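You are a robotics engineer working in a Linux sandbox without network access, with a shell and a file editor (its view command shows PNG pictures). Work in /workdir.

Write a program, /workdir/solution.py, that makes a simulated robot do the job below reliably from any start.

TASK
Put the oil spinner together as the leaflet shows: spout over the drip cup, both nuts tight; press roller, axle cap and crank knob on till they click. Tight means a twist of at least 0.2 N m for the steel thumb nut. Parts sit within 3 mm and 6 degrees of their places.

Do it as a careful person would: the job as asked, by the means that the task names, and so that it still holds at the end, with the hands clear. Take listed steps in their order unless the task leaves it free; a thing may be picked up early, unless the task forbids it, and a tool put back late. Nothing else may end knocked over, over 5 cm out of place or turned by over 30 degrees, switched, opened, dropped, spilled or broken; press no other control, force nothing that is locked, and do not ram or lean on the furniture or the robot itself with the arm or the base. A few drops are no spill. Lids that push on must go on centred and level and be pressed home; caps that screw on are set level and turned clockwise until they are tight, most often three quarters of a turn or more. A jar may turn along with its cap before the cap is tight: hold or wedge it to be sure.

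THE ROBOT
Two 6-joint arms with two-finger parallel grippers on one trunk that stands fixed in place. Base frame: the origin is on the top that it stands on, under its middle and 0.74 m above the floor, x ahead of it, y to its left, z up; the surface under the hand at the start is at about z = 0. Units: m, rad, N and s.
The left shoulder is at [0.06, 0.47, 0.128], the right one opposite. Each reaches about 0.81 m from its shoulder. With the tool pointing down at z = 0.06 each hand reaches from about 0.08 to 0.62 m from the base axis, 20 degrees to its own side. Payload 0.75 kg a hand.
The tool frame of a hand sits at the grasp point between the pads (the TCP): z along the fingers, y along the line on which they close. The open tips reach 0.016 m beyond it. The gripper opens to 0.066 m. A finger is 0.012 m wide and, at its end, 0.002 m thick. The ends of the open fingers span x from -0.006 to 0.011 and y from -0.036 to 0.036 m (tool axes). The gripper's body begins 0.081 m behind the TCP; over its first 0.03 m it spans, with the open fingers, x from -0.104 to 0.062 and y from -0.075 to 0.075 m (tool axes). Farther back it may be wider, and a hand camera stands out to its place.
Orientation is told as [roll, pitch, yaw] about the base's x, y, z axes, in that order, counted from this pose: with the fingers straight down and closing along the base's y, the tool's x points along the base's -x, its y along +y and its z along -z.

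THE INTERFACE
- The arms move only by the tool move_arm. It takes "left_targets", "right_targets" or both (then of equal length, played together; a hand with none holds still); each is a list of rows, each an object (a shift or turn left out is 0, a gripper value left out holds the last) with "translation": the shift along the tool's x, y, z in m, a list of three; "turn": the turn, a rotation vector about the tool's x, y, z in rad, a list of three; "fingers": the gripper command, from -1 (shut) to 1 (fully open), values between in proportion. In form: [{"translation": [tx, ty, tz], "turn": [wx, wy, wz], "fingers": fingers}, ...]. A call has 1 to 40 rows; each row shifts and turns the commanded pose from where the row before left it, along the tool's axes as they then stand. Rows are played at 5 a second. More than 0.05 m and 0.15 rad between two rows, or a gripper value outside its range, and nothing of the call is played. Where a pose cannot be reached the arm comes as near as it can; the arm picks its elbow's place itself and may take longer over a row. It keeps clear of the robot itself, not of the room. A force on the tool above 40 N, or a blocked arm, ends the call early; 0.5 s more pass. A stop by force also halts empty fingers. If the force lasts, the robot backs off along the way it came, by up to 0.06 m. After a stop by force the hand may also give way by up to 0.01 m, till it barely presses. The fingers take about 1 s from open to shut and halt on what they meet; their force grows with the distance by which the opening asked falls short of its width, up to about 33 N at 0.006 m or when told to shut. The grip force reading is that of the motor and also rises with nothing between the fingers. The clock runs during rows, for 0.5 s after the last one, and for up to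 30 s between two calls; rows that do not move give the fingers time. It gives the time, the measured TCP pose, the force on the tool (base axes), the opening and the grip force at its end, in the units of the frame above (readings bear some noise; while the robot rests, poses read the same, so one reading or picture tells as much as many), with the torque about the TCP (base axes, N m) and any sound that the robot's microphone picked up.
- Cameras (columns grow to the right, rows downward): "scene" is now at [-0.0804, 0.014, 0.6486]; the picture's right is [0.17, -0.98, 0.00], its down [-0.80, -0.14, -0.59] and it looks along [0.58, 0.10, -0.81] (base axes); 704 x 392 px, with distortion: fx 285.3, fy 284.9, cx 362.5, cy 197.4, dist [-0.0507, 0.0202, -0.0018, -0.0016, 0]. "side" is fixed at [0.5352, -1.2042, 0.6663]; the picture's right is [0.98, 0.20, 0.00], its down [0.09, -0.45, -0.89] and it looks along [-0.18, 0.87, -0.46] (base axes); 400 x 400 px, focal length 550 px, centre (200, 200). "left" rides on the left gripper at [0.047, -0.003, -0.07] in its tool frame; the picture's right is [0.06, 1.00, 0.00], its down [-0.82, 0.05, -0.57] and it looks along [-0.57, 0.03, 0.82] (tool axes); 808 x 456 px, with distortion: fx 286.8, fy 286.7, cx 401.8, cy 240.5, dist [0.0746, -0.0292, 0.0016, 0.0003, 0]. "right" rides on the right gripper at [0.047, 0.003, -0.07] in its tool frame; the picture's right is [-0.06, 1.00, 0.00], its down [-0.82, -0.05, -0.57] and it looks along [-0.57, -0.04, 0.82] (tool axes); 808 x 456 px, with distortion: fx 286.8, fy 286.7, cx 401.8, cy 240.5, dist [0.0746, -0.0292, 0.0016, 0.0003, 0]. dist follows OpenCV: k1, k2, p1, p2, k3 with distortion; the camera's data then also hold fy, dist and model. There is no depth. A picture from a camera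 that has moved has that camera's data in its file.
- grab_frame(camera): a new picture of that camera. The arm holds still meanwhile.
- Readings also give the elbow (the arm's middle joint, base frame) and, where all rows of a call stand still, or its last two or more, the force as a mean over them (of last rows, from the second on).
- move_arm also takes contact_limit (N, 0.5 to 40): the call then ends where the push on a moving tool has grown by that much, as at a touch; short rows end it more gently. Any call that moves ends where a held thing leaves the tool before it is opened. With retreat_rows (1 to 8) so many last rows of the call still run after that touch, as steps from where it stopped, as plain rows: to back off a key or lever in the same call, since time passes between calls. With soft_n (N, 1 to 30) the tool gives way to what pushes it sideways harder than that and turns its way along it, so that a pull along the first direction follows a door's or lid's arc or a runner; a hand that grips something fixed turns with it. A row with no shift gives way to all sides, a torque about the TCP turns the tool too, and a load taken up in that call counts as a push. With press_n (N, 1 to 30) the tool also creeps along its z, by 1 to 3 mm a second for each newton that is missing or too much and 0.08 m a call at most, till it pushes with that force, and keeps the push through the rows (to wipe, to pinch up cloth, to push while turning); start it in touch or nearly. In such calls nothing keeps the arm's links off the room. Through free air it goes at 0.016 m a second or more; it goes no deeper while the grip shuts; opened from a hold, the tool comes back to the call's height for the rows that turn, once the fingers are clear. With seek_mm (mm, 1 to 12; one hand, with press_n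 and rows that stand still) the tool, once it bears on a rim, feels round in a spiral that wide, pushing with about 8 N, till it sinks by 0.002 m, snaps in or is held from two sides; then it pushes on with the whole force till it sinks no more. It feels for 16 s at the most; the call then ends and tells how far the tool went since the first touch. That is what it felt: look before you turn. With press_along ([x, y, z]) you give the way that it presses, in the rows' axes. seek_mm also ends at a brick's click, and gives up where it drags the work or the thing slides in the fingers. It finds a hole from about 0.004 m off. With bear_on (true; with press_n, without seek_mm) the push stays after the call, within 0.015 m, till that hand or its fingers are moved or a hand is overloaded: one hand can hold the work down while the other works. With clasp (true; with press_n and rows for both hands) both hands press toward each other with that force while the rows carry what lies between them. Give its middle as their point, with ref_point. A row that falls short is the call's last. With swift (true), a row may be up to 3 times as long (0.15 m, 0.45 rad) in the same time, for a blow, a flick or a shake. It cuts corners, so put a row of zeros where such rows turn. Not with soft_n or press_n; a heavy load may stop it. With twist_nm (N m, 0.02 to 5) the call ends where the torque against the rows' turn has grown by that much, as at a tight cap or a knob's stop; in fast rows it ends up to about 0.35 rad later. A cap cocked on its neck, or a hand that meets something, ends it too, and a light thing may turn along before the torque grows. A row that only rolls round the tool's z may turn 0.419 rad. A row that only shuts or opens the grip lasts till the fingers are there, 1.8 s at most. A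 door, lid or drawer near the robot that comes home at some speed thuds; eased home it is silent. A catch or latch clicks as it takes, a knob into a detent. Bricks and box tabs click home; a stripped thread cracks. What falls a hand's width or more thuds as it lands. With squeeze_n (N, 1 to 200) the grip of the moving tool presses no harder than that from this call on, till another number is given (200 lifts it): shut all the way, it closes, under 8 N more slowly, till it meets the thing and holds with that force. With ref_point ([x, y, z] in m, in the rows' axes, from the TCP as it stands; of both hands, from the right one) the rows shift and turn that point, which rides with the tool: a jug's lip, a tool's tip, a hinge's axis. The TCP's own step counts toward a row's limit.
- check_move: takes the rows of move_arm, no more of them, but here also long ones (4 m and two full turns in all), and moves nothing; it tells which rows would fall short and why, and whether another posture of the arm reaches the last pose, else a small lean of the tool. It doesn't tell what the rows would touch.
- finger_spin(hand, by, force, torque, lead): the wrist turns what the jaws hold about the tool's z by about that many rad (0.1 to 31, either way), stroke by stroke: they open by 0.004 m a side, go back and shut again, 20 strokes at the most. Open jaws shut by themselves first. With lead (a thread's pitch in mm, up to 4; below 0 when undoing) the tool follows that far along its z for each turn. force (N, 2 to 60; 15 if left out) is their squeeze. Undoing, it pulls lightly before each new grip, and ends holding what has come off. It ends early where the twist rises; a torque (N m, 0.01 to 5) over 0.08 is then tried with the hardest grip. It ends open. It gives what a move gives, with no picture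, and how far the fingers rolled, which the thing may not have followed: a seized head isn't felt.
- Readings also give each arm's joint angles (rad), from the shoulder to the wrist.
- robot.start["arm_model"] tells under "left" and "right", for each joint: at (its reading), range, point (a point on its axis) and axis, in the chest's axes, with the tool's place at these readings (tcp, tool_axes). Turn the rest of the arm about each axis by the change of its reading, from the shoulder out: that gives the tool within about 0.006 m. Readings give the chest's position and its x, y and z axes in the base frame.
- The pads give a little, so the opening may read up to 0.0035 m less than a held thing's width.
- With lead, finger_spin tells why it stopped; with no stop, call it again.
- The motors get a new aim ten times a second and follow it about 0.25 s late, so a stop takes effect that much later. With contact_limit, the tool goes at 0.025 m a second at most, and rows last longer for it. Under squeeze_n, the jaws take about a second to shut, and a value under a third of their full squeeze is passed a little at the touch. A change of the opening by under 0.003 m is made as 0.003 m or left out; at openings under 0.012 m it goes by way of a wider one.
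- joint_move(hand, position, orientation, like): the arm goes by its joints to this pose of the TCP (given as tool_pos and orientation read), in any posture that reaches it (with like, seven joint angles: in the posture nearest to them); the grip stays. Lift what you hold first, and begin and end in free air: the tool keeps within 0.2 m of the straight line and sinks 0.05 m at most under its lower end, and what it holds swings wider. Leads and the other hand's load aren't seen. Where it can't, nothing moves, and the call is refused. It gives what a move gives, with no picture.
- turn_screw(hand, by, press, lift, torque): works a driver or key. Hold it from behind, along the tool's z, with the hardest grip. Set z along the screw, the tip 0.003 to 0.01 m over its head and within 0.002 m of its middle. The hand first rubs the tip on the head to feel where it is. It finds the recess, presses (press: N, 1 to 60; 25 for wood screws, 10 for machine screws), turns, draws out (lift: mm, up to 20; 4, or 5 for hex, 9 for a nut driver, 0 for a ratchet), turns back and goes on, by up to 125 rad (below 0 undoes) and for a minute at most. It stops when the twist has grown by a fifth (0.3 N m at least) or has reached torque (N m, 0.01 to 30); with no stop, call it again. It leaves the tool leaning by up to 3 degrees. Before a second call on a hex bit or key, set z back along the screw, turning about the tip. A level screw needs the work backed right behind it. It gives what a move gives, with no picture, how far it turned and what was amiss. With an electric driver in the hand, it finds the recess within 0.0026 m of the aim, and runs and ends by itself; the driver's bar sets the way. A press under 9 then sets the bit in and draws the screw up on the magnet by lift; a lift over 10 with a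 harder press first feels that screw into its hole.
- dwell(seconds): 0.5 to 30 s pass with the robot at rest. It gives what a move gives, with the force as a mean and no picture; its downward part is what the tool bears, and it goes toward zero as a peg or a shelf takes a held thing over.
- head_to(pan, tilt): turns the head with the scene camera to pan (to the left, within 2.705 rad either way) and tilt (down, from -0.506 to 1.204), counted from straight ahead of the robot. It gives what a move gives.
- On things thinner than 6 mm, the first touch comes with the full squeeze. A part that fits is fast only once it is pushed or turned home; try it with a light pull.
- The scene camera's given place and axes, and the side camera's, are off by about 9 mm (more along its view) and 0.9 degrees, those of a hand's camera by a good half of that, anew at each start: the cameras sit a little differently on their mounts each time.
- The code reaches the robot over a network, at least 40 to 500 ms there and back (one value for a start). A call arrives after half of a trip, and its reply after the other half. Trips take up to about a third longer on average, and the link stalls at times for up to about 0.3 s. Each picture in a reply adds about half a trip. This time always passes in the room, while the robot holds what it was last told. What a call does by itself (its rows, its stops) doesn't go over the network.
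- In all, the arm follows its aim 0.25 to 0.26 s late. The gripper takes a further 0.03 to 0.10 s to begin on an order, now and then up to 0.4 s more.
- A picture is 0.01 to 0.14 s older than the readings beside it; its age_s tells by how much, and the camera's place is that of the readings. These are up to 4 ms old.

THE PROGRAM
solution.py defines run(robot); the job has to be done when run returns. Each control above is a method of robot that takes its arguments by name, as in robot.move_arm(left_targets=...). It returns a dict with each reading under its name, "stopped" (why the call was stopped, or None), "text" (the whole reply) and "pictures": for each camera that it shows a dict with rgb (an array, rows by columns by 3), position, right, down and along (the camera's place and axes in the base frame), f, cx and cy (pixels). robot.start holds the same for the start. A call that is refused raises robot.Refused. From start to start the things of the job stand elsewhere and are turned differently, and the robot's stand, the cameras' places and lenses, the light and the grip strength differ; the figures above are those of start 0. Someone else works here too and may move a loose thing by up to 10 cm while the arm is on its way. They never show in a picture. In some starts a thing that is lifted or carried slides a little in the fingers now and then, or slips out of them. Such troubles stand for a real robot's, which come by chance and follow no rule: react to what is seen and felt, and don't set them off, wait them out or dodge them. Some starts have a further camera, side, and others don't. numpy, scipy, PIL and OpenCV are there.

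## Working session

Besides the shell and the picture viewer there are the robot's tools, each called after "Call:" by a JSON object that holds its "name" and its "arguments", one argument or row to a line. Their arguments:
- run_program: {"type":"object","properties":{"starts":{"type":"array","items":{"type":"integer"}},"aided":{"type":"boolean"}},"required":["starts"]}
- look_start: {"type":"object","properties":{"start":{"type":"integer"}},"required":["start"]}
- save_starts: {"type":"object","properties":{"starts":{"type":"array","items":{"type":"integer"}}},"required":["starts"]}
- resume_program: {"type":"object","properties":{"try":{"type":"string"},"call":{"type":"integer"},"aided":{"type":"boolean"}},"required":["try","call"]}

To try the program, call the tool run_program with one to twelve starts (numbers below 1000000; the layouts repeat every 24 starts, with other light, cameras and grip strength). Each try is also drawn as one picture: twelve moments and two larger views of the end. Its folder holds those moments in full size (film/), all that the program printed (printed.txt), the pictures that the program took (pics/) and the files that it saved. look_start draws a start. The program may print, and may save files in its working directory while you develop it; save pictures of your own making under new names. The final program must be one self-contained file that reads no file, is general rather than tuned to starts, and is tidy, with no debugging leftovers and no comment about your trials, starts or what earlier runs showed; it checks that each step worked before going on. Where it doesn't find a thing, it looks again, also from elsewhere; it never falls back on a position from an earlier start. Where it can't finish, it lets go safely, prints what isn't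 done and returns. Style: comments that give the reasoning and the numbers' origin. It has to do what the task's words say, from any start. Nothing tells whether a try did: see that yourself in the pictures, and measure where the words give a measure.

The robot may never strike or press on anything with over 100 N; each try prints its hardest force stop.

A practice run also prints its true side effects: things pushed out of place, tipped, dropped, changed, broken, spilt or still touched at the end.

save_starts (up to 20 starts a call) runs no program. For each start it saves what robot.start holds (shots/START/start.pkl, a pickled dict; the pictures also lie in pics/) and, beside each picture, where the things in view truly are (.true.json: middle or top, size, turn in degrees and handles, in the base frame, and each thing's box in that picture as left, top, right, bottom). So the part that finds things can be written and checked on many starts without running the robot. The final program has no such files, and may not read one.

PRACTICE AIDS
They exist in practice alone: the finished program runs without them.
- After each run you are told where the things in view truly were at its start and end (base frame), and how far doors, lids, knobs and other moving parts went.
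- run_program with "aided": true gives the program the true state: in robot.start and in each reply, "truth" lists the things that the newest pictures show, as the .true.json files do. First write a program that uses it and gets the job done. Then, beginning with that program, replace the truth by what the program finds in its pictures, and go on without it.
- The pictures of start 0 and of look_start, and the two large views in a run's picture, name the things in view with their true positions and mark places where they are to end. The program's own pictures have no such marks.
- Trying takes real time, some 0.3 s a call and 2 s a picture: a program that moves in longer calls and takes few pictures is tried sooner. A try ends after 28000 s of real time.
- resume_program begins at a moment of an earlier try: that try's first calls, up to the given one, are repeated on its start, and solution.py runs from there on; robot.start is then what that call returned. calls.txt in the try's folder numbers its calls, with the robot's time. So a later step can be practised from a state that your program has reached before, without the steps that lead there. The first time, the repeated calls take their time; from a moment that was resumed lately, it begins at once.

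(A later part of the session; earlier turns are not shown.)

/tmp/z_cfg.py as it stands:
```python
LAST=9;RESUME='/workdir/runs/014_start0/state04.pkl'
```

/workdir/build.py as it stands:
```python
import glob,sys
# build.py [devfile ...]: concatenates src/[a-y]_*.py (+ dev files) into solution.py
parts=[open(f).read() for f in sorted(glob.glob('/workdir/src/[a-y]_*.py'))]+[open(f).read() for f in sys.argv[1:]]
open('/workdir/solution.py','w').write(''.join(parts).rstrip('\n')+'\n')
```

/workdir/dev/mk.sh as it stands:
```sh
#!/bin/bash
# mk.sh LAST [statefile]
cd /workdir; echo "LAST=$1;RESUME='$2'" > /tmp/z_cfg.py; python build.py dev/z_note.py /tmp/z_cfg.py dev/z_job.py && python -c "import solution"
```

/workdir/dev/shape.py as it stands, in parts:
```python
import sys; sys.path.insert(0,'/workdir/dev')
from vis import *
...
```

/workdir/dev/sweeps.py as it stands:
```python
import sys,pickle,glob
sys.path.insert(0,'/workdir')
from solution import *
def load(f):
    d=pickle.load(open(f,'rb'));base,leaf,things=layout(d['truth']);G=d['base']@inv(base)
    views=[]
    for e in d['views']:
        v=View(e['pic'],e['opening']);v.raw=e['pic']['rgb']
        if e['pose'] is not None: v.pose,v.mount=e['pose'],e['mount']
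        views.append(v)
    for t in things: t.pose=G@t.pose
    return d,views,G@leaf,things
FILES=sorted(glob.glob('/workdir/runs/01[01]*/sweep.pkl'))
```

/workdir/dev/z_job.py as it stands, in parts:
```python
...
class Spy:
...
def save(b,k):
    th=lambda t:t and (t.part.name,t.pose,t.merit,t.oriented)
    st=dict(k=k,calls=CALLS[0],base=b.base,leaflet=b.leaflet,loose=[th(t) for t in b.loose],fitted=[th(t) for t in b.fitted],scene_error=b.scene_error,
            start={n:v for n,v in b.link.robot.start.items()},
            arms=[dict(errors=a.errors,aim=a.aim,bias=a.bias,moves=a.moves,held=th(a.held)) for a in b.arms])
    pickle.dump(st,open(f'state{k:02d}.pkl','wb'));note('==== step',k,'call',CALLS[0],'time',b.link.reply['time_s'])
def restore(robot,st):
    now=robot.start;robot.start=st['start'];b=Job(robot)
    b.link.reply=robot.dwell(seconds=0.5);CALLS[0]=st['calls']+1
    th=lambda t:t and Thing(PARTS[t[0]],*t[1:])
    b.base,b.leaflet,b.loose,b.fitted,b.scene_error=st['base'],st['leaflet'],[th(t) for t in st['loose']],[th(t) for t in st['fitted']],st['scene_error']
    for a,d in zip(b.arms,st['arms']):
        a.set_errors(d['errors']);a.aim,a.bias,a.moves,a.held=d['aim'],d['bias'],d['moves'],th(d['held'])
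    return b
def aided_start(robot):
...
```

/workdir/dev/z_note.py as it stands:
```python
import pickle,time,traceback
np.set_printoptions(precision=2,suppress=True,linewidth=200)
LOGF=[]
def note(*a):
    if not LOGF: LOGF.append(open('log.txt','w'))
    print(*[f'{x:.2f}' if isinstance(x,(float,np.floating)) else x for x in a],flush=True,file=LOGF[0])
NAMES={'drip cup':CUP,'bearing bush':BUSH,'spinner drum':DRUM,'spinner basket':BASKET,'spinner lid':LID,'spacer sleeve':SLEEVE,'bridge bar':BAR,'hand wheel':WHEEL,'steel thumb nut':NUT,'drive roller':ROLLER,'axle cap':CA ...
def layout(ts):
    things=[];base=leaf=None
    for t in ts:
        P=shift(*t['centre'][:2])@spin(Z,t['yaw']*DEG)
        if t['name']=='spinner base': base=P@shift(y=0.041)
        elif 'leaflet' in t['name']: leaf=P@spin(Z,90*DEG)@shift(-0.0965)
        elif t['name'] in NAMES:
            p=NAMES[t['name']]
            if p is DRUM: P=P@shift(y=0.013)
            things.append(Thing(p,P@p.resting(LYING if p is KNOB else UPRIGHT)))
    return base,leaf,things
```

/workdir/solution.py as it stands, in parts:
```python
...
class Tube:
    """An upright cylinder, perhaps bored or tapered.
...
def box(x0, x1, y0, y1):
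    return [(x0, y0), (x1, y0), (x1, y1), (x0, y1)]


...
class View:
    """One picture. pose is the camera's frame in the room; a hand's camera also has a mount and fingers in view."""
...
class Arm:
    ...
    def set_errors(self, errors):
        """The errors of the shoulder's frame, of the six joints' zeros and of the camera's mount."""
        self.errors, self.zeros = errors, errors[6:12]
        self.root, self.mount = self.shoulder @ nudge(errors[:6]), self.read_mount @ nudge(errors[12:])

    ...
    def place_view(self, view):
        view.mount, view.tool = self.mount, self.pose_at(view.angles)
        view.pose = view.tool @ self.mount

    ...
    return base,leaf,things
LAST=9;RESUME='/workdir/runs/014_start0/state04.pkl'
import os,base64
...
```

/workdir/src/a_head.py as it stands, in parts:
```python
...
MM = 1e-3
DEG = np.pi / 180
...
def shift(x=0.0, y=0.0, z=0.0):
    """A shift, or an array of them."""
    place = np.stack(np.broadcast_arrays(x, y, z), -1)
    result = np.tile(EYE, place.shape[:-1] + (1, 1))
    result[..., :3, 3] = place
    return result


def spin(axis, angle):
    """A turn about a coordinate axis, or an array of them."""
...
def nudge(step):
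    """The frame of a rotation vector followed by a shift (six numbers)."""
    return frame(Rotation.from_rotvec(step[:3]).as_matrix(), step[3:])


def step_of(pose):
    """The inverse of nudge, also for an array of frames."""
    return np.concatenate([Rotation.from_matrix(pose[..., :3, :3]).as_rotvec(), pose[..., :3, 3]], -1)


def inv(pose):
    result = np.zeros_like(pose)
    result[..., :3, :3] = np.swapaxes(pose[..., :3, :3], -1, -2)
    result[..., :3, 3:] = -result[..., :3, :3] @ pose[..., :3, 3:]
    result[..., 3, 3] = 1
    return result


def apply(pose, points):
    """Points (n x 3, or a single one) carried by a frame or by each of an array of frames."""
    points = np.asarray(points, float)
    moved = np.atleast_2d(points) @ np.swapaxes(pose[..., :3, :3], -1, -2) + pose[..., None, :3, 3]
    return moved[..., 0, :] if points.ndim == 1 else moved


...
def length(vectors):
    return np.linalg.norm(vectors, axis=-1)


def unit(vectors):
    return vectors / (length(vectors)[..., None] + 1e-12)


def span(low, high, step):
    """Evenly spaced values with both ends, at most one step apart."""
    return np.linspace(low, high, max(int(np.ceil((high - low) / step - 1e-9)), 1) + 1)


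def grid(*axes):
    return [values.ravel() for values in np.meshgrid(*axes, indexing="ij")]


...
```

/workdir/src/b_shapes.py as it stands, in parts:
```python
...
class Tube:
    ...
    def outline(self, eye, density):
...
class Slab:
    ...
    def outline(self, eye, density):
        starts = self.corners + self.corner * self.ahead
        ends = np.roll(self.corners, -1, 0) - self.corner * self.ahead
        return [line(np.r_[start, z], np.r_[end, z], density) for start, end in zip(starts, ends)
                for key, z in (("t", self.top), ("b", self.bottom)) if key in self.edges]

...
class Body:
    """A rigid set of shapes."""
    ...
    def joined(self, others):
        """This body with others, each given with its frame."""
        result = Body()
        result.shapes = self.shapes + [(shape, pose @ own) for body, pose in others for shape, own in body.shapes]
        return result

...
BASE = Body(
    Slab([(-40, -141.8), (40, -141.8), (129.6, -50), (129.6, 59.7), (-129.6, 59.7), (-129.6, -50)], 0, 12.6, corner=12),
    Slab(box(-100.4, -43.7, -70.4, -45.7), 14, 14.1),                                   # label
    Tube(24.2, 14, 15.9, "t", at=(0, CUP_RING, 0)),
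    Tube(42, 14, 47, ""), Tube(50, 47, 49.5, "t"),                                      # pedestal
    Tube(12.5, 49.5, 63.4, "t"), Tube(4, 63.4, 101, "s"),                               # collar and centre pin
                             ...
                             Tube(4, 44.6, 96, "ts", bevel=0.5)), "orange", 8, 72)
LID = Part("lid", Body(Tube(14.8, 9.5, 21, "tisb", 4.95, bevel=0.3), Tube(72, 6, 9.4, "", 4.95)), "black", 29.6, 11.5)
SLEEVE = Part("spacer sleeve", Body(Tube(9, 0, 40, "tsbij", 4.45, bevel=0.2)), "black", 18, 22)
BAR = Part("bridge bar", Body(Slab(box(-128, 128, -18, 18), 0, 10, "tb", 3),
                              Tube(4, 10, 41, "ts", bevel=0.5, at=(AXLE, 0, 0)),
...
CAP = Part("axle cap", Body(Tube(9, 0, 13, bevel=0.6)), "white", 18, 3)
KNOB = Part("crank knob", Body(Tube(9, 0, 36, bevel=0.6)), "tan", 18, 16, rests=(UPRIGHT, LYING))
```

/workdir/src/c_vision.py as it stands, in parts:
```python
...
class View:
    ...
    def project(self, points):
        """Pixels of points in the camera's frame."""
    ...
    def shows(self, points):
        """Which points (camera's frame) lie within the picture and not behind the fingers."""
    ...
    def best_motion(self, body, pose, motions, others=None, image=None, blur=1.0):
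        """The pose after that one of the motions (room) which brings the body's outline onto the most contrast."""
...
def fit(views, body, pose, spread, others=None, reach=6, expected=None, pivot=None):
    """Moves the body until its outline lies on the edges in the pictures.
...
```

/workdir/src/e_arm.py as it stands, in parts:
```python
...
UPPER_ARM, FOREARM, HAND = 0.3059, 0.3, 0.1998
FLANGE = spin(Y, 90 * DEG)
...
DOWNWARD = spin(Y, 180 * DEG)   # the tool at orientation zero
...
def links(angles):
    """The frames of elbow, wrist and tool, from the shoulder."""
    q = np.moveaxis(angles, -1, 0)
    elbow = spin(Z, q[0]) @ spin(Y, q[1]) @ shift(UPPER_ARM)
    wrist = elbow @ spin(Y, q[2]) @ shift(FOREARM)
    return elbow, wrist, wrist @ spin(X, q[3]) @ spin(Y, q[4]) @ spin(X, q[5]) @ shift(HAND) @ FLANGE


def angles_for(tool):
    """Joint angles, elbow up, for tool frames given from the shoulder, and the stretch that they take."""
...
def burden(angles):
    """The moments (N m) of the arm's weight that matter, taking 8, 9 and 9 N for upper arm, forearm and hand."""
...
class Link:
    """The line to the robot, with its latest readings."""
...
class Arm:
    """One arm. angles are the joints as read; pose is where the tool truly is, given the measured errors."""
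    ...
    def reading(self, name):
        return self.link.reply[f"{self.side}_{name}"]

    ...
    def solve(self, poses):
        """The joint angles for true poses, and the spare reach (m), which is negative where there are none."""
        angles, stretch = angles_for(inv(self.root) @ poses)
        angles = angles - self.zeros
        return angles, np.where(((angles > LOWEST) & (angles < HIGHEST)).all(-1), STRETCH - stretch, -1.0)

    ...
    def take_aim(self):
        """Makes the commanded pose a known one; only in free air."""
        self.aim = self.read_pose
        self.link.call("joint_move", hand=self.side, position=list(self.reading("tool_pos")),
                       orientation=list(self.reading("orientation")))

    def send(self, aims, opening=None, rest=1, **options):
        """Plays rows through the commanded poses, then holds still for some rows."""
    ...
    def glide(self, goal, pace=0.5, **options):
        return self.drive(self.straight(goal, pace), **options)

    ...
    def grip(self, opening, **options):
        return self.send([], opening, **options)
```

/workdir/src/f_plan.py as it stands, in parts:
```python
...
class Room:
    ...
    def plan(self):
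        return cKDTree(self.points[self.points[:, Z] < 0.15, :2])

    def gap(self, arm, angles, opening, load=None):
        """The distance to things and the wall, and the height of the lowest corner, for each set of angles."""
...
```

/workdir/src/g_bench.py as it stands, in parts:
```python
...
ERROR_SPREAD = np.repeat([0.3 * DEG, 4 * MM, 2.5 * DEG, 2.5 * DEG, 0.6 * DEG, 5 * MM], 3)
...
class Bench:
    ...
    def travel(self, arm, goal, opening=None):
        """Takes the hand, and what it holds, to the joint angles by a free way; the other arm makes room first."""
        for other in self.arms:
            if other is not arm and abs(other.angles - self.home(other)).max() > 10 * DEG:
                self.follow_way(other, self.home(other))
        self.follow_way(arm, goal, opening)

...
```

View /tmp/m.png

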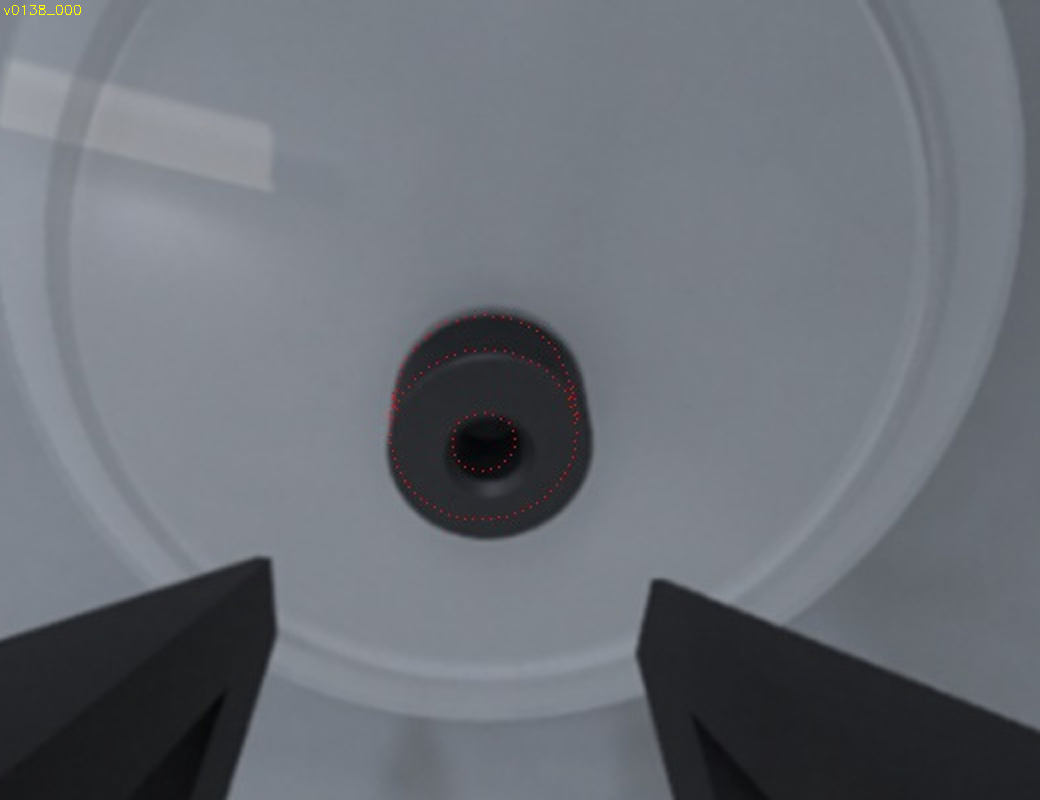

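```bash
cd /workdir && cat > dev/ba1.py <<'EOF'
# observations of all things in the sweep views -> /tmp/obs.pkl
import sys;sys.path.insert(0,'/workdir/dev')
from sweeps import *
out=[]
for f in FILES:
    d,views,leaf,things=load(f);base,_,true=layout(d['truth'])
    st=pickle.load(open(f'/workdir/shots/0/start.pkl','rb'))
    import json
    obs=[]
    for k,(v,e) in enumerate(zip(views[1:],d['views'][1:])):
        side=0 if np.allclose(v.mount,views[1].mount) else 1
        items=[(BASE,d['base'],base,'base')]+[(t.part.body,t.pose,u.pose,t.part.name) for t,u in zip(things,true)]
        for i,(body,pose,tp,name) in enumerate(items):
            if name in('lid','crank knob'): continue
            c=apply(inv(v.pose),apply(pose,(0,0,0.01)))
            if name!='base' and (not v.shows(c[None])[0] or length(c)>0.55): continue
            others=Body().joined([(b,p) for j,(b,p,_,_) in enumerate(items) if j!=i])
            x,y=grid(span(-16,16,1.5)*MM,span(-16,16,1.5)*MM)
            p=v.best_motion(body,pose,shift(x,y),others)
            r=fit([v],body,p,(1,1,1 if name in('base','bridge bar') else .01,20,20,20 if name in('base','drum','basket','bridge bar') else 3),others,reach=6)
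            if r.support>0.6 and r.count>(150 if name=='base' else 40):
                obs.append(dict(k=k,side=side,read=v.read,name=name,true=tp,seen=inv(v.pose)@r.pose,W=r.weight,R=v.pose[:3,:3],off=step_of(inv(shift(*pose[:3,3]))@r.pose@inv(pose)@shift(*pose[:3,3])),pos=pose[:3,3]))
    out.append(dict(f=f,obs=obs,errors=d['errors'],mounts=[views[1].mount,[v.mount for v in views[1:] if not np.allclose(v.mount,views[1].mount)][0]]))
    print(f,len(obs))
    print('  ',[(o['name'][:5],o['side'],tuple(np.round(o['pos'][:2],2).tolist()),tuple(np.round(o['off'][3:]/MM).tolist())) for o in obs if o['k']>=16 and o['name'] in('drum','basket','bridge bar')])
pickle.dump(out,open('/tmp/obs.pkl','wb'))
EOF
time python dev/ba1.py; python -c "
import pickle
s=pickle.load(open('/workdir/shots/0/start.pkl','rb'));print(s['arm_model']['left'])"
```

```text
/workdir/runs/010_start0/sweep.pkl 79
   [('bridg', 1, (0.28, -0.17), (1.0, 0.0, 0.0)), ('drum', 0, (0.55, 0.29), (1.0, 1.0, -0.0)), ('drum', 0, (0.55, 0.29), (1.0, 0.0, 0.0)), ('baske', 0, (0.28, 0.3), (-0.0, -0.0, 1.0)), ('baske', 0, (0.28, 0.3), (-0.0, -0.0, 2.0))]
/workdir/runs/011_start10/sweep.pkl 64
   [('bridg', 1, (0.53, -0.4), (-1.0, -1.0, -2.0)), ('bridg', 1, (0.53, -0.4), (-0.0, 0.0, -3.0)), ('drum', 0, (0.48, 0.31), (0.0, -0.0, 1.0)), ('drum', 0, (0.48, 0.31), (1.0, -1.0, 0.0)), ('baske', 0, (0.28, 0.26), (1.0, 1.0, 1.0)), ('baske', 0, (0.28, 0.26), (0.0, 1.0, 2.0))]
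/workdir/runs/011_start11/sweep.pkl 77
   [('bridg', 1, (0.45, -0.09), (0.0, -1.0, -1.0)), ('bridg', 1, (0.45, -0.09), (0.0, 0.0, -1.0)), ('bridg', 0, (0.45, -0.09), (0.0, -1.0, -2.0)), ('drum', 0, (0.39, 0.29), (1.0, -0.0, -2.0)), ('baske', 0, (0.06, 0.17), (-0.0, 0.0, 2.0))]
/workdir/runs/011_start3/sweep.pkl 61
   [('bridg', 1, (0.5, -0.32), (1.0, -0.0, -0.0)), ('bridg', 1, (0.5, -0.32), (2.0, 0.0, -1.0)), ('baske', 1, (0.13, 0.06), (0.0, 1.0, 1.0)), ('drum', 0, (0.58, 0.34), (-1.0, 1.0, -0.0)), ('baske', 0, (0.13, 0.06), (-1.0, -0.0, 0.0)), ('baske', 0, (0.13, 0.06), (-0.0, -2.0, 2.0))]
/workdir/runs/011_start4/sweep.pkl 61
   [('bridg', 1, (0.37, -0.23), (-0.0, 0.0, -1.0)), ('bridg', 1, (0.37, -0.23), (0.0, 0.0, -0.0)), ('bridg', 1, (0.37, -0.23), (1.0, 0.0, -1.0)), ('bridg', 0, (0.37, -0.23), (0.0, 2.0, 0.0)), ('drum', 0, (0.41, 0.31), (-0.0, 1.0, 1.0)), ('drum', 0, (0.41, 0.31), (0.0, 1.0, 1.0)), ('baske', 0, (0.2, 0.29), (0.0, 0.0, 3.0)), ('baske', 0, (0.2, 0.29), (1.0, -1.0, 2.0))]
/workdir/runs/011_start6/sweep.pkl 89
   [('bridg', 1, (0.51, -0.36), (-1.0, -0.0, -0.0)), ('drum', 0, (0.47, 0.3), (-1.0, 2.0, -0.0)), ('drum', 0, (0.47, 0.3), (-2.0, 2.0, -0.0)), ('drum', 0, (0.47, 0.3), (0.0, 2.0, -4.0)), ('baske', 0, (0.24, 0.3), (-1.0, 0.0, 1.0)), ('baske', 0, (0.24, 0.3), (-1.0, -1.0, 2.0))]
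/workdir/runs/011_start7/sweep.pkl 65
   [('bridg', 1, (0.52, -0.35), (3.0, 2.0, -0.0)), ('bridg', 1, (0.52, -0.35), (3.0, 1.0, -0.0)), ('drum', 0, (0.48, 0.34), (-2.0, 1.0, -1.0)), ('drum', 0, (0.48, 0.34), (-1.0, 2.0, -5.0)), ('baske', 0, (0.19, 0.31), (-2.0, -0.0, 1.0)), ('baske', 0, (0.19, 0.31), (-2.0, -1.0, 1.0))]
/workdir/runs/011_start9/sweep.pkl 87
   [('bridg', 1, (0.2, -0.33), (2.0, 0.0, -0.0)), ('bridg', 1, (0.2, -0.33), (1.0, -0.0, -0.0)), ('drum', 0, (0.56, 0.31), (1.0, -0.0, -0.0)), ('drum', 0, (0.56, 0.31), (1.0, -1.0, 0.0)), ('baske', 0, (0.17, 0.21), (1.0, 0.0, 1.0)), ('baske', 0, (0.17, 0.21), (1.0, 0.0, 1.0))]
{'at': [1.06622, 0.41364, 0.0, 0.86202, 0.00105, 1.88059, 1.06587], 'range': [[-3.05433, 3.05433], [-1.81514, 1.22173], [0.0, 0.0], [0.03491, 3.10669], [-3.05433, 3.05433], [-1.8326, 2.19911], [-3.05433, 3.05433]], 'point': [[0.06, 0.47, -0.048], [0.06, 0.47, 0.0], [0.06, 0.47, 0.0], [0.1447, 0.3167, 0.2508], [0.2372, 0.1492, 0.309], [0.2834, 0.0655, 0.3381], [0.2826, 0.0667, 0.2333]], 'axis': [[0.0, 0.0, -1.0], [0.8754, 0.4834, 0.0], [0.0, 0.0, 0.0], [0.8754, 0.4834, 0.0], [-0.4625, 0.8375, -0.2909], [0.8755, 0.4832, -0.001], [0.0079, -0.0123, 0.9999]], 'slides': [False, False, False, False, False, False, False], 'tcp': [0.2819, 0.0679, 0.1383], 'tool_axes': [[-1.0, -0.0002, 0.0071], [-0.0001, 0.9999, 0.0123], [-0.0071, 0.0123, -0.9999]]}
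real	1m38.872s
user	1m32.827s
sys	0m6.257s
```

```bash
cd /workdir && cat > dev/ba2.py <<'EOF'
import sys;sys.path.insert(0,'/workdir/dev')
from sweeps import *
D=pickle.load(open('/tmp/obs.pkl','rb'))
class R: start=pickle.load(open('/workdir/shots/0/start.pkl','rb'))
arms=[Arm(Link(R),s) for s in('left','right')]
def burden3(q):
    elbow,wrist,tool=links(q);hand=3.6*(tool-wrist)[...,:3,3];fore=13.5*(wrist-elbow)[...,:3,3]+hand
    r=burden(q);ax=elbow[...,:3,Y];r[...,2]=ax[...,Y]*fore[...,X]-ax[...,X]*fore[...,Y];return r
def fk(q,dl):
    q=np.moveaxis(q,-1,0)
    return spin(Z,q[0])@shift(dl[3])@spin(Y,q[1])@shift(UPPER_ARM+dl[0])@spin(Y,q[2])@shift(FOREARM+dl[1])@spin(X,q[3])@spin(Y,q[4])@spin(X,q[5])@shift(HAND)@FLANGE
for d in D:
  for side in (0,1):
    O=[o for o in d['obs'] if o['side']==side];a=arms[side]
    rm=d['mounts'][side]@inv(nudge(d['errors'][side][12:]))
    q=np.array([angles_for(inv(a.shoulder)@o['read']@inv(rm))[0] for o in O]);tau=burden3(q)
    seen=np.array([o['seen'] for o in O]);true=np.array([o['true'] for o in O])
    S=[]
    for o in O:
        ray=o['R']@o['seen'][:3,3];C=np.linalg.inv(o['W']+np.diag([1,1,1,1,1,1.]));big=o['name']in('base','drum','basket','bridge bar')
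        C+=np.diag(np.repeat([0.07*DEG if o['name']=='base' else 1,0.4*MM if o['name']=='base' else 0.6*MM],3)**2)
        if o['name']!='base': C[3:,3:]+=np.outer(ray,ray)*(0.005 if big else 0.1)**2
        S.append(np.linalg.cholesky(np.linalg.inv(C)).T)
    S=np.array(S);c=true[:,:3,3];isb=np.array([o['name']=='base' for o in O])
    line=f"{d['f'][14:25]} {side} n{len(O)}"
    for mode in (0,1,2):
        sp=np.r_[ERROR_SPREAD,np.full(6,0.3*DEG if mode==1 else 1e-7),np.full(4,3*MM if mode==2 else 1e-7)];sp[2]=3*DEG;sp[3:5]=0.01
        def mis(v):
            P=a.shoulder@nudge(v[:6])@fk(q+v[6:12]+tau*v[18:24],v[24:28])@rm@nudge(v[12:18])@seen
            e=step_of(shift(*-c.T)@P@inv(true)@shift(*c.T));e[:,3:]=P[:,:3,3]-c;e[~isb,:3]=0
            return np.r_[(S@e[...,None]).ravel(),v/sp,(v[12:18]-d['errors'][side][12:])/np.repeat([0.2*DEG,0.4*MM],3)]
        r=least_squares(mis,np.r_[d['errors'][side],np.zeros(10)],x_scale=sp,loss='soft_l1',f_scale=2)
        line+=f" | {r.cost:5.0f} "+(str(r.x[[19,20,21,22]]/DEG) if mode==1 else str(r.x[24:]/MM) if mode==2 else str(r.x[6:12]/DEG)+str((r.x-np.r_[d['errors'][side],np.zeros(10)])[7:11]/DEG))
    print(line)
EOF
time python dev/ba2.py
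```

```text
010_start0/ 0 n42 |    25 [-0.    0.45 -0.31  0.48 -0.5   0.1 ][ 0.02 -0.02 -0.    0.03] |    24 [ 0.01 -0.05 -0.06  0.07] |    25 [ 0.2   0.33  0.   -1.  ]
010_start0/ 1 n37 |    19 [-0.07  0.16  0.35  0.89 -0.43 -3.35][ 0.01  0.04  0.01 -0.04] |    18 [-0.   -0.1  -0.08  0.02] |    19 [-0.25  0.61  0.   -0.95]
011_start10 0 n27 |    17 [ 0.14 -0.21 -0.15 -1.14 -0.33  1.39][ 0.04 -0.04  0.01  0.02] |    16 [ 0.01 -0.01 -0.05  0.06] |    16 [ 0.14  0.85  0.   -1.64]
011_start10 1 n37 |    31 [-0.55  0.56 -0.85  4.35  2.91  2.56][-0.08  0.07  0.05 -0.09] |    28 [ 0.01 -0.01 -0.16 -0.21] |    30 [-0.31 -0.46  0.    0.03]
011_start11 0 n41 |    32 [-0.79  0.21 -0.32  5.82 -1.   -0.3 ][ 0.06  0.05  0.01 -0.05] |    30 [-0.   -0.09  0.02 -0.1 ] |    31 [-0.43  1.43  0.   -1.81]
011_start11 1 n36 |    22 [-0.29  0.1   0.05  2.12 -0.78 -2.26][-0.05  0.06  0.01  0.02] |    21 [-0.01 -0.05  0.03 -0.03] |    21 [ 0.08 -0.64  0.    1.23]
011_start3/ 0 n24 |    21 [-0.18 -0.19  0.55  1.41  2.16 -2.3 ][-0.04  0.08 -0.02 -0.05] |    20 [-0.    0.06 -0.02 -0.2 ] |    21 [-0.04  0.04  0.    0.01]
011_start3/ 1 n37 |    24 [-0.28 -0.02 -0.62  1.53 -1.65 -3.98][ 0.02  0.07 -0.02 -0.04] |    22 [ 0.01 -0.09  0.02 -0.08] |    23 [ 0.03 -1.14  0.    0.57]
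011_start4/ 0 n24 |    29 [ 0.39  0.13  0.23 -3.   -1.28  0.66][-0.05  0.1  -0.01 -0.07] |    26 [-0.03 -0.2  -0.06  0.11] |    28 [ 0.06  0.81  0.   -0.07]
011_start4/ 1 n37 |    18 [-0.27  0.42 -0.45  2.01 -0.74 -0.28][ 0.01  0.09  0.02 -0.06] |    18 [-0.   -0.07 -0.07 -0.05] |    17 [ 0.69 -0.09  0.   -0.29]
011_start6/ 0 n42 |    40 [-0.18  0.12 -0.4   1.53  2.12 -3.48][ 0.03  0.05 -0.03 -0.03] |    37 [ 0.02  0.08 -0.11  0.  ] |    38 [-0.04  1.4   0.   -2.7 ]
011_start6/ 1 n47 |    19 [ 0.32  0.13  0.07 -2.29  0.33 -1.84][ 0.11 -0.01  0.05 -0.04] |    17 [ 0.01 -0.07 -0.09  0.  ] |    18 [ 0.06  0.13  0.   -1.04]
011_start7/ 0 n28 |    43 [ 0.44  0.33  0.39 -3.13 -0.05  0.51][-0.05 -0.01 -0.02  0.  ] |    41 [-0.01 -0.01 -0.22 -0.03] |    43 [-0.2   0.21  0.    0.14]
011_start7/ 1 n37 |    39 [-0.35  0.07 -0.44  2.79 -0.28 -3.18][ 0.05 -0.   -0.02  0.01] |    38 [0.02 0.05 0.02 0.03] |    38 [ 0.1  -0.55  0.   -0.34]
011_start9/ 0 n39 |    25 [ 0.12  0.26 -0.28 -1.08  0.16 -1.06][ 0.09 -0.06  0.02 -0.01] |    24 [ 0.    0.02 -0.15 -0.11] |    24 [ 0.11 -0.    0.   -0.34]
011_start9/ 1 n48 |    28 [-0.11 -0.2   0.12  0.85  0.5  -2.24][ 0.01  0.1  -0.03 -0.08] |    26 [ 0.01 -0.01 -0.08 -0.15] |    27 [-0.49  0.22  0.   -0.78]
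real	0m16.347s
user	0m16.364s
sys	0m0.148s
```

```bash
cd /workdir && cat > dev/crops.py <<'EOF'
import sys;sys.path.insert(0,'/workdir/dev')
from sweeps import *
name=sys.argv[1];half=float(sys.argv[2])*MM;n=int(sys.argv[3]);items=[]
for f in FILES:
    d,views,leaf,things=load(f)
    for t in things:
        if t.part.name==name:
            for v in views[1:]:
                c=apply(inv(v.pose),apply(t.pose,(0,0,t.part.height/2)))
                if v.shows(c[None])[0]: items.append((length(c),v,t,c))
items.sort(key=lambda i:i[0]);ims=[]
for dist,v,t,c in items[:n]:
    # virtual camera looking at the part, upright
    ctr=apply(v.pose,c);z=unit(ctr-v.pose[:3,3]);x=unit(np.cross(z,[0,0,1]));y=np.cross(z,x)
    u,w=np.meshgrid(np.linspace(-half,half,360),np.linspace(-half,half,360))
    px=v.project(apply(inv(v.pose),(ctr+u[...,None]*x+w[...,None]*y).reshape(-1,3))).reshape(360,360,2).astype(np.float32)
    im=cv2.remap(v.raw,px,None,cv2.INTER_CUBIC).astype(float);im=np.clip(im*170/np.percentile(im,80),0,255).astype(np.uint8)[...,::-1].copy()
    P=v.outline(t.part.body,t.pose)[0];r=P-v.pose[:3,3];r=r/(r@z)[:,None]*dist
    for a,b in zip(r@x,r@y): cv2.circle(im,(int((a/half+1)*180),int((b/half+1)*180)),0,(0,0,255))
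    cv2.putText(im,f'{dist:.2f} el{np.degrees(np.arcsin(-z[2])):.0f}',(3,14),0,0.45,(0,255,255),1);ims.append(im)
while len(ims)%4: ims.append(ims[0]*0)
cv2.imwrite('/tmp/m.png',np.vstack([np.hstack(ims[i:i+4]) for i in range(0,len(ims),4)]))
EOF
python dev/crops.py lid 80 12
```

```text
(no output)
```

View /tmp/m.png

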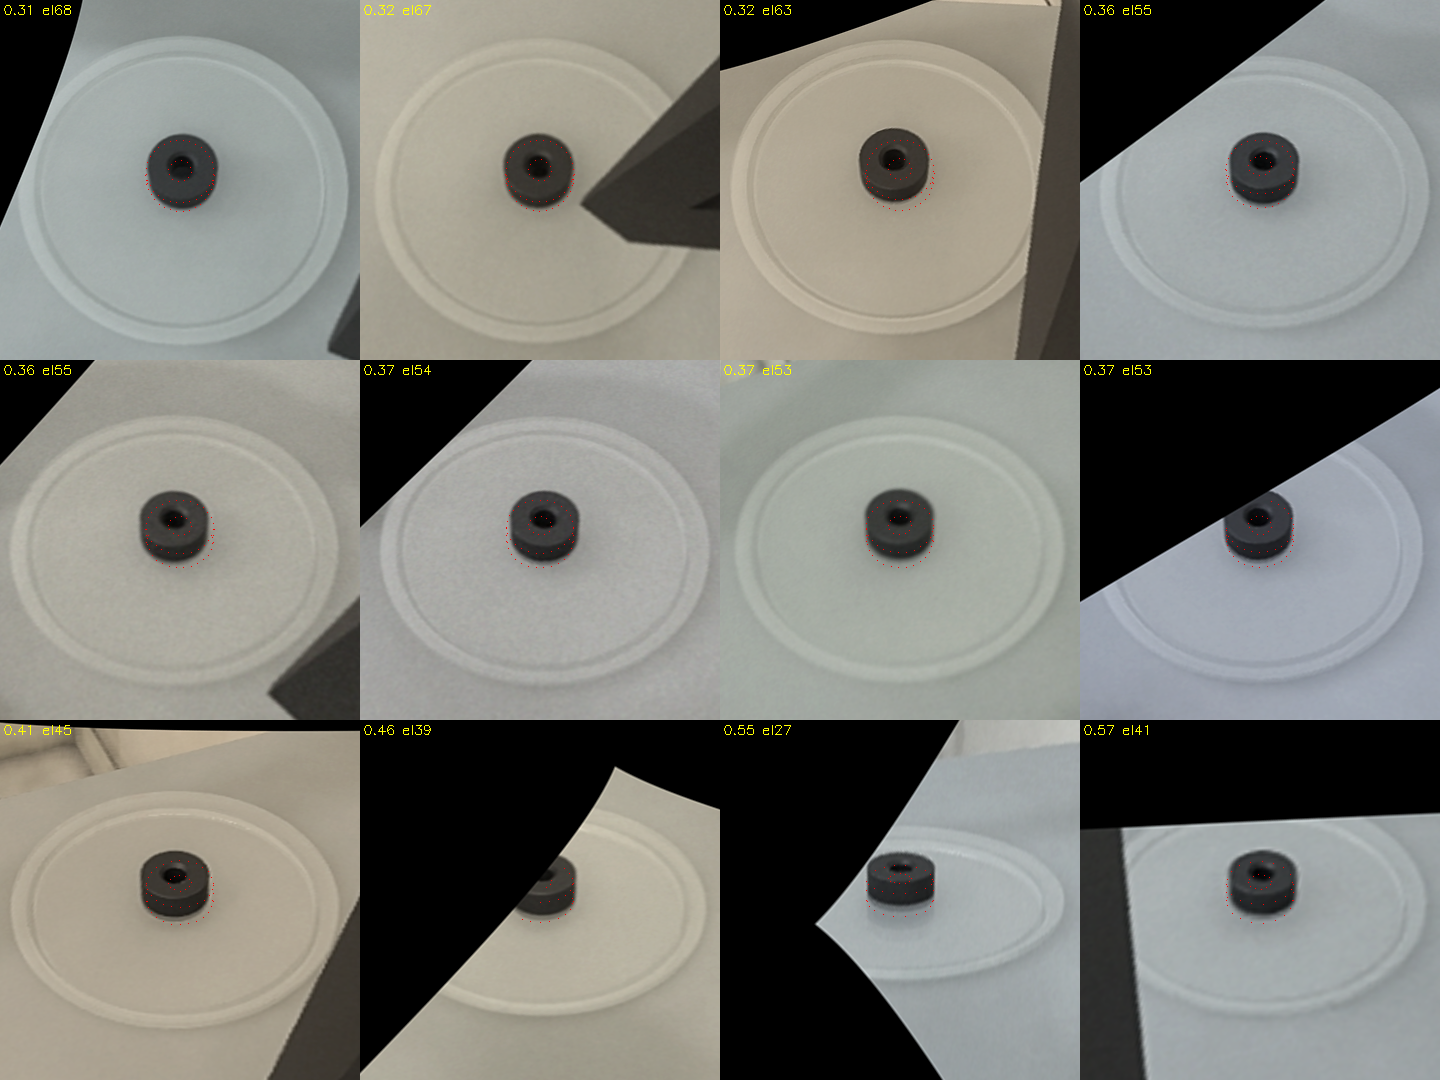

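```bash
cd /workdir && cat > dev/z_touch.py <<'EOF'
def run(robot):
    robot=Spy(robot)
    if RESUME: b=restore(robot,pickle.load(open(RESUME,'rb')))
    else: b=aided_start(robot);save(b,0)
    out=[]
    for arm in b.arms:
        note(arm.side,arm.errors/np.repeat([DEG,MM,DEG,DEG,DEG,MM],3))
        arm.grip(0.01)
        room=b.room();sx,sy=arm.root[:2,3]
        for r,tilt in ((0.19,0),(0.19,20),(0.26,0),(0.34,0),(0.34,30),(0.43,0),(0.51,0),(0.6,35)):
            best=None
            for az in np.arange(-100,15,3)*DEG*np.sign(sy):
                P=shift(sx+r*np.cos(az),sy+r*np.sin(az))@spin(Z,az)@spin(Y,-tilt*DEG)@DOWNWARD@shift(-0.005,0,-0.015)
                q,sp=arm.solve(np.array([P,shift(z=0.05)@P]))
                if sp.min()<=0 or P[0,3]<0.03: continue
                g=room.gap(arm,q,0.01)[0].min()+0.3*min(room.plan.query(P[:2,3])[0],0.06)
                if best is None or g>best[0]: best=(g,P)
            if best is None or best[0]<0.03: continue
            P=best[1]
            try:
                b.travel(arm,arm.solve(shift(z=0.05)@P)[0]);arm.glide(shift(z=0.012)@P,0.3)
                rep=arm.glide(shift(z=-0.012)@P,0.05,free=False,contact_limit=6)
                tips=apply(arm.pose,np.array([(-0.002,0,0.0155),(0.0115,0,0.0155)]))
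                note('touch',arm.side,r,tilt,P[:2,3],'tip z',tips[:,2]/MM,arm.reading('contact_force'),arm.angles/DEG)
                out.append((arm.side,arm.angles))
                arm.aim=arm.read_pose;arm.send([shift(z=0.05)@arm.aim]);arm.take_aim()
            except Mishap as e: note(e)
    pickle.dump(out,open('touch.pkl','wb'))
EOF
echo "LAST=0;RESUME='/workdir/runs/012_start0/state00.pkl'" > /tmp/z_cfg.py; python build.py dev/z_note.py /tmp/z_cfg.py dev/z_job.py dev/z_touch.py
```

```text
(no output)
```

Call:
{"name": "resume_program", "arguments": {
  "try": "012_start0",
  "call": 47,
  "aided": true
}}

```text
start 0: the program ran to its end; ended at 225 s after 75 calls; force stops 0; side effects: none; picture: runs/016_start0/film.png
truly, at the start (base frame, m): spinner base middle [0.325, 0.033, 0.084], turned -88.0 degrees; drip cup middle [0.214, -0.328, 0.014], turned -37.0 degrees; bearing bush middle [0.085, -0.231, 0.005], turned 82.0 degrees; spinner drum middle [0.56, 0.294, 0.04], turned 95.0 degrees; spinner basket middle [0.282, 0.298, 0.048], turned -85.0 degrees; spinner lid middle [0.269, 0.484, 0.011], turned 159.0 degrees; spacer sleeve middle [0.13, -0.085, 0.02], turned -131.0 degrees; spacer sleeve middle [0.336, -0.258, 0.02], turned 61.0 degrees; bridge bar middle [0.279, -0.173, 0.021], turned -169.0 degrees; hand wheel middle [0.496, -0.377, 0.013], turned 146.0 degrees; steel thumb nut middle [0.109, -0.173, 0.007], turned -112.0 degrees; steel thumb nut middle [0.472, -0.028, 0.007], turned -40.0 degrees; drive roller middle [0.445, -0.221, 0.009], turned -32.0 degrees; axle cap middle [0.507, -0.239, 0.007], turned 174.0 degrees; crank knob middle [0.407, 0.225, 0.009], turned 86.0 degrees; oil spinner leaflet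 middle [0.634, -0.01, 0.133], turned -90.0 degrees
truly, at the end (base frame, m): spinner base middle [0.325, 0.033, 0.084], turned -88.0 degrees; drip cup middle [0.214, -0.328, 0.014], turned -37.0 degrees; bearing bush middle [0.085, -0.231, 0.005], turned 82.0 degrees; spinner drum middle [0.56, 0.294, 0.04], turned 95.0 degrees; spinner basket middle [0.282, 0.298, 0.048], turned -85.0 degrees; spinner lid middle [0.269, 0.484, 0.011], turned 159.0 degrees; spacer sleeve middle [0.13, -0.085, 0.02], turned -131.0 degrees; spacer sleeve middle [0.336, -0.258, 0.02], turned 61.0 degrees; bridge bar middle [0.279, -0.173, 0.021], turned -169.0 degrees; hand wheel middle [0.496, -0.377, 0.013], turned 146.0 degrees; steel thumb nut middle [0.109, -0.173, 0.007], turned -112.0 degrees; steel thumb nut middle [0.472, -0.028, 0.007], turned -40.0 degrees; drive roller middle [0.445, -0.221, 0.009], turned -32.0 degrees; axle cap middle [0.507, -0.239, 0.007], turned 174.0 degrees; crank knob middle [0.407, 0.225, 0.009], turned 86.0 degrees; oil spinner leaflet middle [0.634, -0.01, 0.133], turned -90.0 degrees
```

```bash
cd /workdir && grep -v '>>' runs/016_start0/log.txt; grep '>>' runs/016_start0/log.txt | head -3
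```

```text
left [ 0.05 -0.2  -0.01 -0.1   0.44 -1.38 -0.39  0.29 -0.28  0.48 -0.5  -0.04 -0.08 -0.24 -0.06 -1.29  1.27 -7.05]
touch left 0.19 0 [0.04 0.28] tip z [-0.21 -0.24] [0.2, -0.1, 1.3] [-96.58 -92.66 138.96  -0.83  43.99   0.39]
touch left 0.19 20 [0.13 0.3 ] tip z [18.09 13.55] [-1.2, 0.6, -0.6] [ -66.68 -111.55  151.22   -0.9    31.25    0.13]
touch left 0.26 0 [0.04 0.21] tip z [-0.28 -0.34] [-0.2, -4.5, 0.2] [-93.29 -80.22 125.31  -0.89  45.09   0.84]
touch left 0.34 0 [0.13 0.13] tip z [-0.22 -0.17] [-1.5, 0.0, 2.2] [-78.47 -67.73 108.    -0.9   50.42   0.31]
touch left 0.43 0 [0.49 0.49] tip z [-0.17 -0.05] [-5.5, -0.5, -1.0] [  2.45 -53.91  85.97  -0.47  59.14   0.23]
touch left 0.51 0 [0.57 0.49] tip z [-0.16 -0.09] [-6.8, -1.5, -1.2] [  2.43 -40.02  61.27  -0.49  69.72  -0.1 ]
touch left 0.60 35 [0.66 0.49] tip z [ 6.34 -1.4 ] [-1.7, 0.3, -0.4] [  2.44 -43.12  74.14  -1.    24.72   0.51]
right [-0.05 -0.31 -0.    0.1  -0.44 -0.05 -0.25  0.13  0.33  0.92 -0.39 -3.07 -0.07 -0.32  0.14  0.08  4.31  4.76]
touch right 0.19 0 [ 0.13 -0.29] tip z [0.02 0.08] [-1.9, -1.3, 0.9] [ 69.39 -91.85 138.17   0.59  43.96   1.35]
touch right 0.19 20 [ 0.25 -0.49] tip z [19.2  14.75] [1.0, -0.8, 2.6] [  -4.79 -110.95  150.47   -0.32   31.45    2.24]
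touch right 0.26 0 [ 0.3  -0.36] tip z [-0.16 -0.2 ] [-4.5, -1.5, 2.8] [ 25.23 -79.76 125.05  -0.41  44.72   2.71]
touch right 0.34 0 [ 0.37 -0.32] tip z [0.1  0.12] [0.7, 1.2, 2.4] [ 25.29 -67.15 107.41  -0.88  50.     3.05]
touch right 0.43 0 [ 0.49 -0.49] tip z [0.44 0.52] [-6.8, 0.1, -1.6] [ -1.78 -53.74  85.69  -0.77  58.65   3.03]
touch right 0.51 0 [ 0.58 -0.46] tip z [0.24 0.21] [0.4, -0.3, 2.6] [  1.24 -39.66  60.7   -0.85  69.07   3.15]
touch right 0.60 35 [ 0.64 -0.34] tip z [ 6.67 -1.14] [0.4, 0.3, -0.1] [ 13.23 -42.77  73.76  -0.59  23.87   2.84]
   >> 53 move_arm stopped in row 9 (left hand): the force on the tool changed by as much as was asked; the commanded pose now lies on the row's line, as far along as the tool got
   >> 58 move_arm stopped in row 3 (left hand): the force on the tool changed by as much as was asked; the commanded pose now lies on the row's line, as far along as the tool got
   >> 63 move_arm stopped in row 9 (left hand): the force on the tool changed by as much as was asked; the commanded pose now lies on the row's line, as far along as the tool got
```

```bash
cd /workdir && cat > dev/pv.py <<'EOF'
import sys,pickle,glob,json
sys.path.insert(0,'/workdir')
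from solution import *
def pic(f):
    p=json.load(open(f[:-4]+'.json'));p['rgb']=cv2.imread(f)[...,::-1].copy();return p
def arms_of(state):
    st=pickle.load(open(state,'rb'))
    class R: start=st['start']
    arms={s:Arm(Link(R),s) for s in('left','right')}
    for a,d in zip(arms.values(),st['arms']): a.set_errors(d['errors'])
    return st,arms
def hview(f,arms,opening=0.066):
    a=arms['left' if 'left' in f else 'right'];p=pic(f);v=View(p,opening);v.raw=p['rgb']
    v.angles=angles_for(inv(a.shoulder)@v.read@inv(a.read_mount))[0];a.place_view(v);return v
def draw(v,items,scale=3,box=None,gain=1):
    im=cv2.resize(np.clip(v.raw[...,::-1]*float(gain),0,255).astype(np.uint8),None,fx=scale,fy=scale,interpolation=cv2.INTER_CUBIC)
    for k,(body,pose) in enumerate(items):
        others=Body().joined([it for j,it in enumerate(items) if j!=k])
        for p in v.outline(body,pose,others)[1]:
            u,w=np.round((p+0.5)*scale-0.5).astype(int);im[w,u]=[(0,0,255),(255,255,0),(255,0,255)][k%3]
    return im if box is None else im[box[1]*scale:box[3]*scale,box[0]*scale:box[2]*scale]
EOF
ls runs/015_start0/pics; cat runs/015_start0/pics/*left.json | tail -1 | cut -c1-600; python - <<'EOF'
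import sys;sys.path.insert(0,'/workdir/dev')
from pv import *
st,arms=arms_of('/workdir/runs/014_start0/state04.pkl')
f=sorted(glob.glob('/workdir/runs/015_start0/pics/*left.png'))[-1];v=hview(f,arms,0.0436)
print(v.angles/DEG,v.tool[:3,3],v.pose[:3,3])
P=[t[1] for t in st['loose'] if t[0]=='lid'][0];print(P[:3,3])
B=Body(Tube(14.8, 9.5, 21, "tsb", 4.95, bevel=0.3), Tube(72, 6, 9.4, "t", 4.95))
x,y,z=grid(*[span(-15,15,1)*MM]*3)
Q=v.best_motion(B,P,shift(x,y,z));r=fit([v],B,Q,(.1,.1,.1,10,10,20),reach=4);print(r.support,(r.pose-P)[:3,3]/MM)
cv2.imwrite('/tmp/m.png',np.vstack([draw(v,[(B,P)],2,(180,0,660,270)),draw(v,[(B,r.pose)],2,(180,0,660,270))]))
EOF
```

```text
166_left.json
166_left.png
169_left.json
169_left.png
{"position": [0.3231, 0.0895, 0.3136], "right": [0.8198, 0.5719, -0.0323], "down": [0.3942, -0.5224, 0.7561], "along": [0.4156, -0.6325, -0.6536], "f": 286.8, "cx": 401.8, "cy": 240.5, "fy": 286.7, "dist": [0.0746, -0.0292, 0.0016, 0.0003, 0], "model": "radial", "age_s": 0.073}{"position": [0.2057, 0.4687, 0.1301], "right": [-0.2076, 0.9779, -0.0222], "down": [0.6542, 0.1557, 0.7401], "along": [0.7273, 0.1391, -0.6722], "f": 286.8, "cx": 401.8, "cy": 240.5, "fy": 286.7, "dist": [0.0746, -0.0292, 0.0016, 0.0003, 0], "model": "radial", "age_s": 0.094}
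[   1.94 -108.14  138.56    1.19   46.9    -7.44] [0.27 0.48 0.07] [0.2  0.47 0.14]
[ 0.27  0.48 -0.01]
0.5454545454545454 [-1.12  0.03 10.61]
```

View /tmp/m.png

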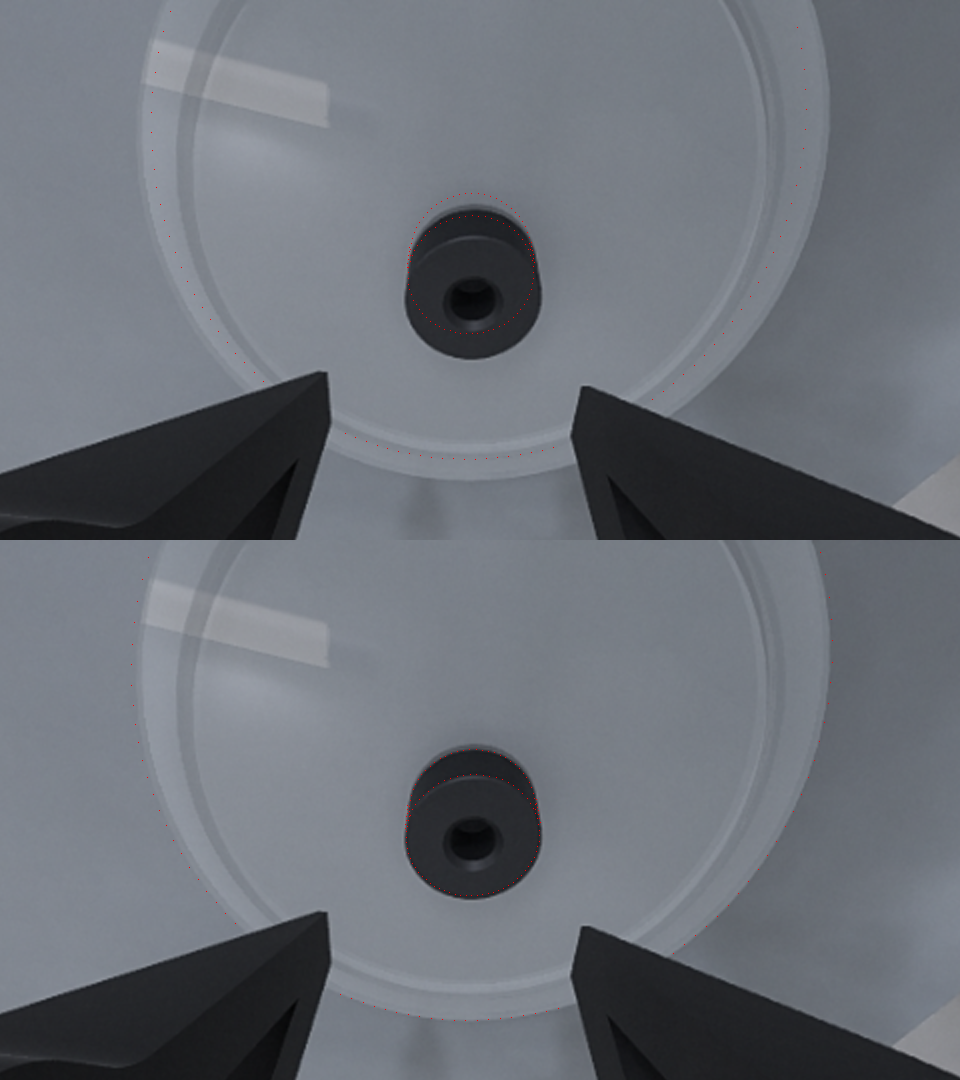

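```bash
cd /workdir && grep -B3 'touch left 0.19 20\|touch right 0.19 20' runs/016_start0/log.txt | cut -c1-330; python - <<'EOF'
s=open('src/b_shapes.py').read()
s=s.replace('Body(Tube(14.8, 9.5, 21, "tisb", 4.95, bevel=0.3), Tube(72, 6, 9.4, "", 4.95))','Body(Tube(15, 9.5, 21.3, "tsb", 4.95, bevel=0.3), Tube(72, 6, 9, "t", 4.95), Tube(66, 0, 6, "", 64))')
open('src/b_shapes.py','w').write(s)
import pickle
st=pickle.load(open('runs/014_start0/state04.pkl','rb'))
for t in st['loose']:
    if t[0]=='lid': t[1][2,3]=0
pickle.dump(st,open('runs/014_start0/state04.pkl','wb'))
EOF
dev/mk.sh 9 /workdir/runs/014_start0/state04.pkl
```

```text
   >> 53 move_arm stopped in row 9 (left hand): the force on the tool changed by as much as was asked; the commanded pose now lies on the row's line, as far along as the tool got
touch left 0.19 0 [0.04 0.28] tip z [-0.21 -0.24] [0.2, -0.1, 1.3] [-96.58 -92.66 138.96  -0.83  43.99   0.39]
   >> 58 move_arm stopped in row 3 (left hand): the force on the tool changed by as much as was asked; the commanded pose now lies on the row's line, as far along as the tool got
touch left 0.19 20 [0.13 0.3 ] tip z [18.09 13.55] [-1.2, 0.6, -0.6] [ -66.68 -111.55  151.22   -0.9    31.25    0.13]
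--
touch right 0.19 0 [ 0.13 -0.29] tip z [0.02 0.08] [-1.9, -1.3, 0.9] [ 69.39 -91.85 138.17   0.59  43.96   1.35]
   >> 94 move_arm right hand out of reach, approached as far as the arm can: row 4 (row 4: the arm would meet the robot's body; short by 0.004 m and 0.0 rad)
   >> 95 move_arm stopped in row 3 (right hand): the force on the tool changed by as much as was asked; the commanded pose now lies on the row's line, as far along as the tool got
touch right 0.19 20 [ 0.25 -0.49] tip z [19.2  14.75] [1.0, -0.8, 2.6] [  -4.79 -110.95  150.47   -0.32   31.45    2.24]
```

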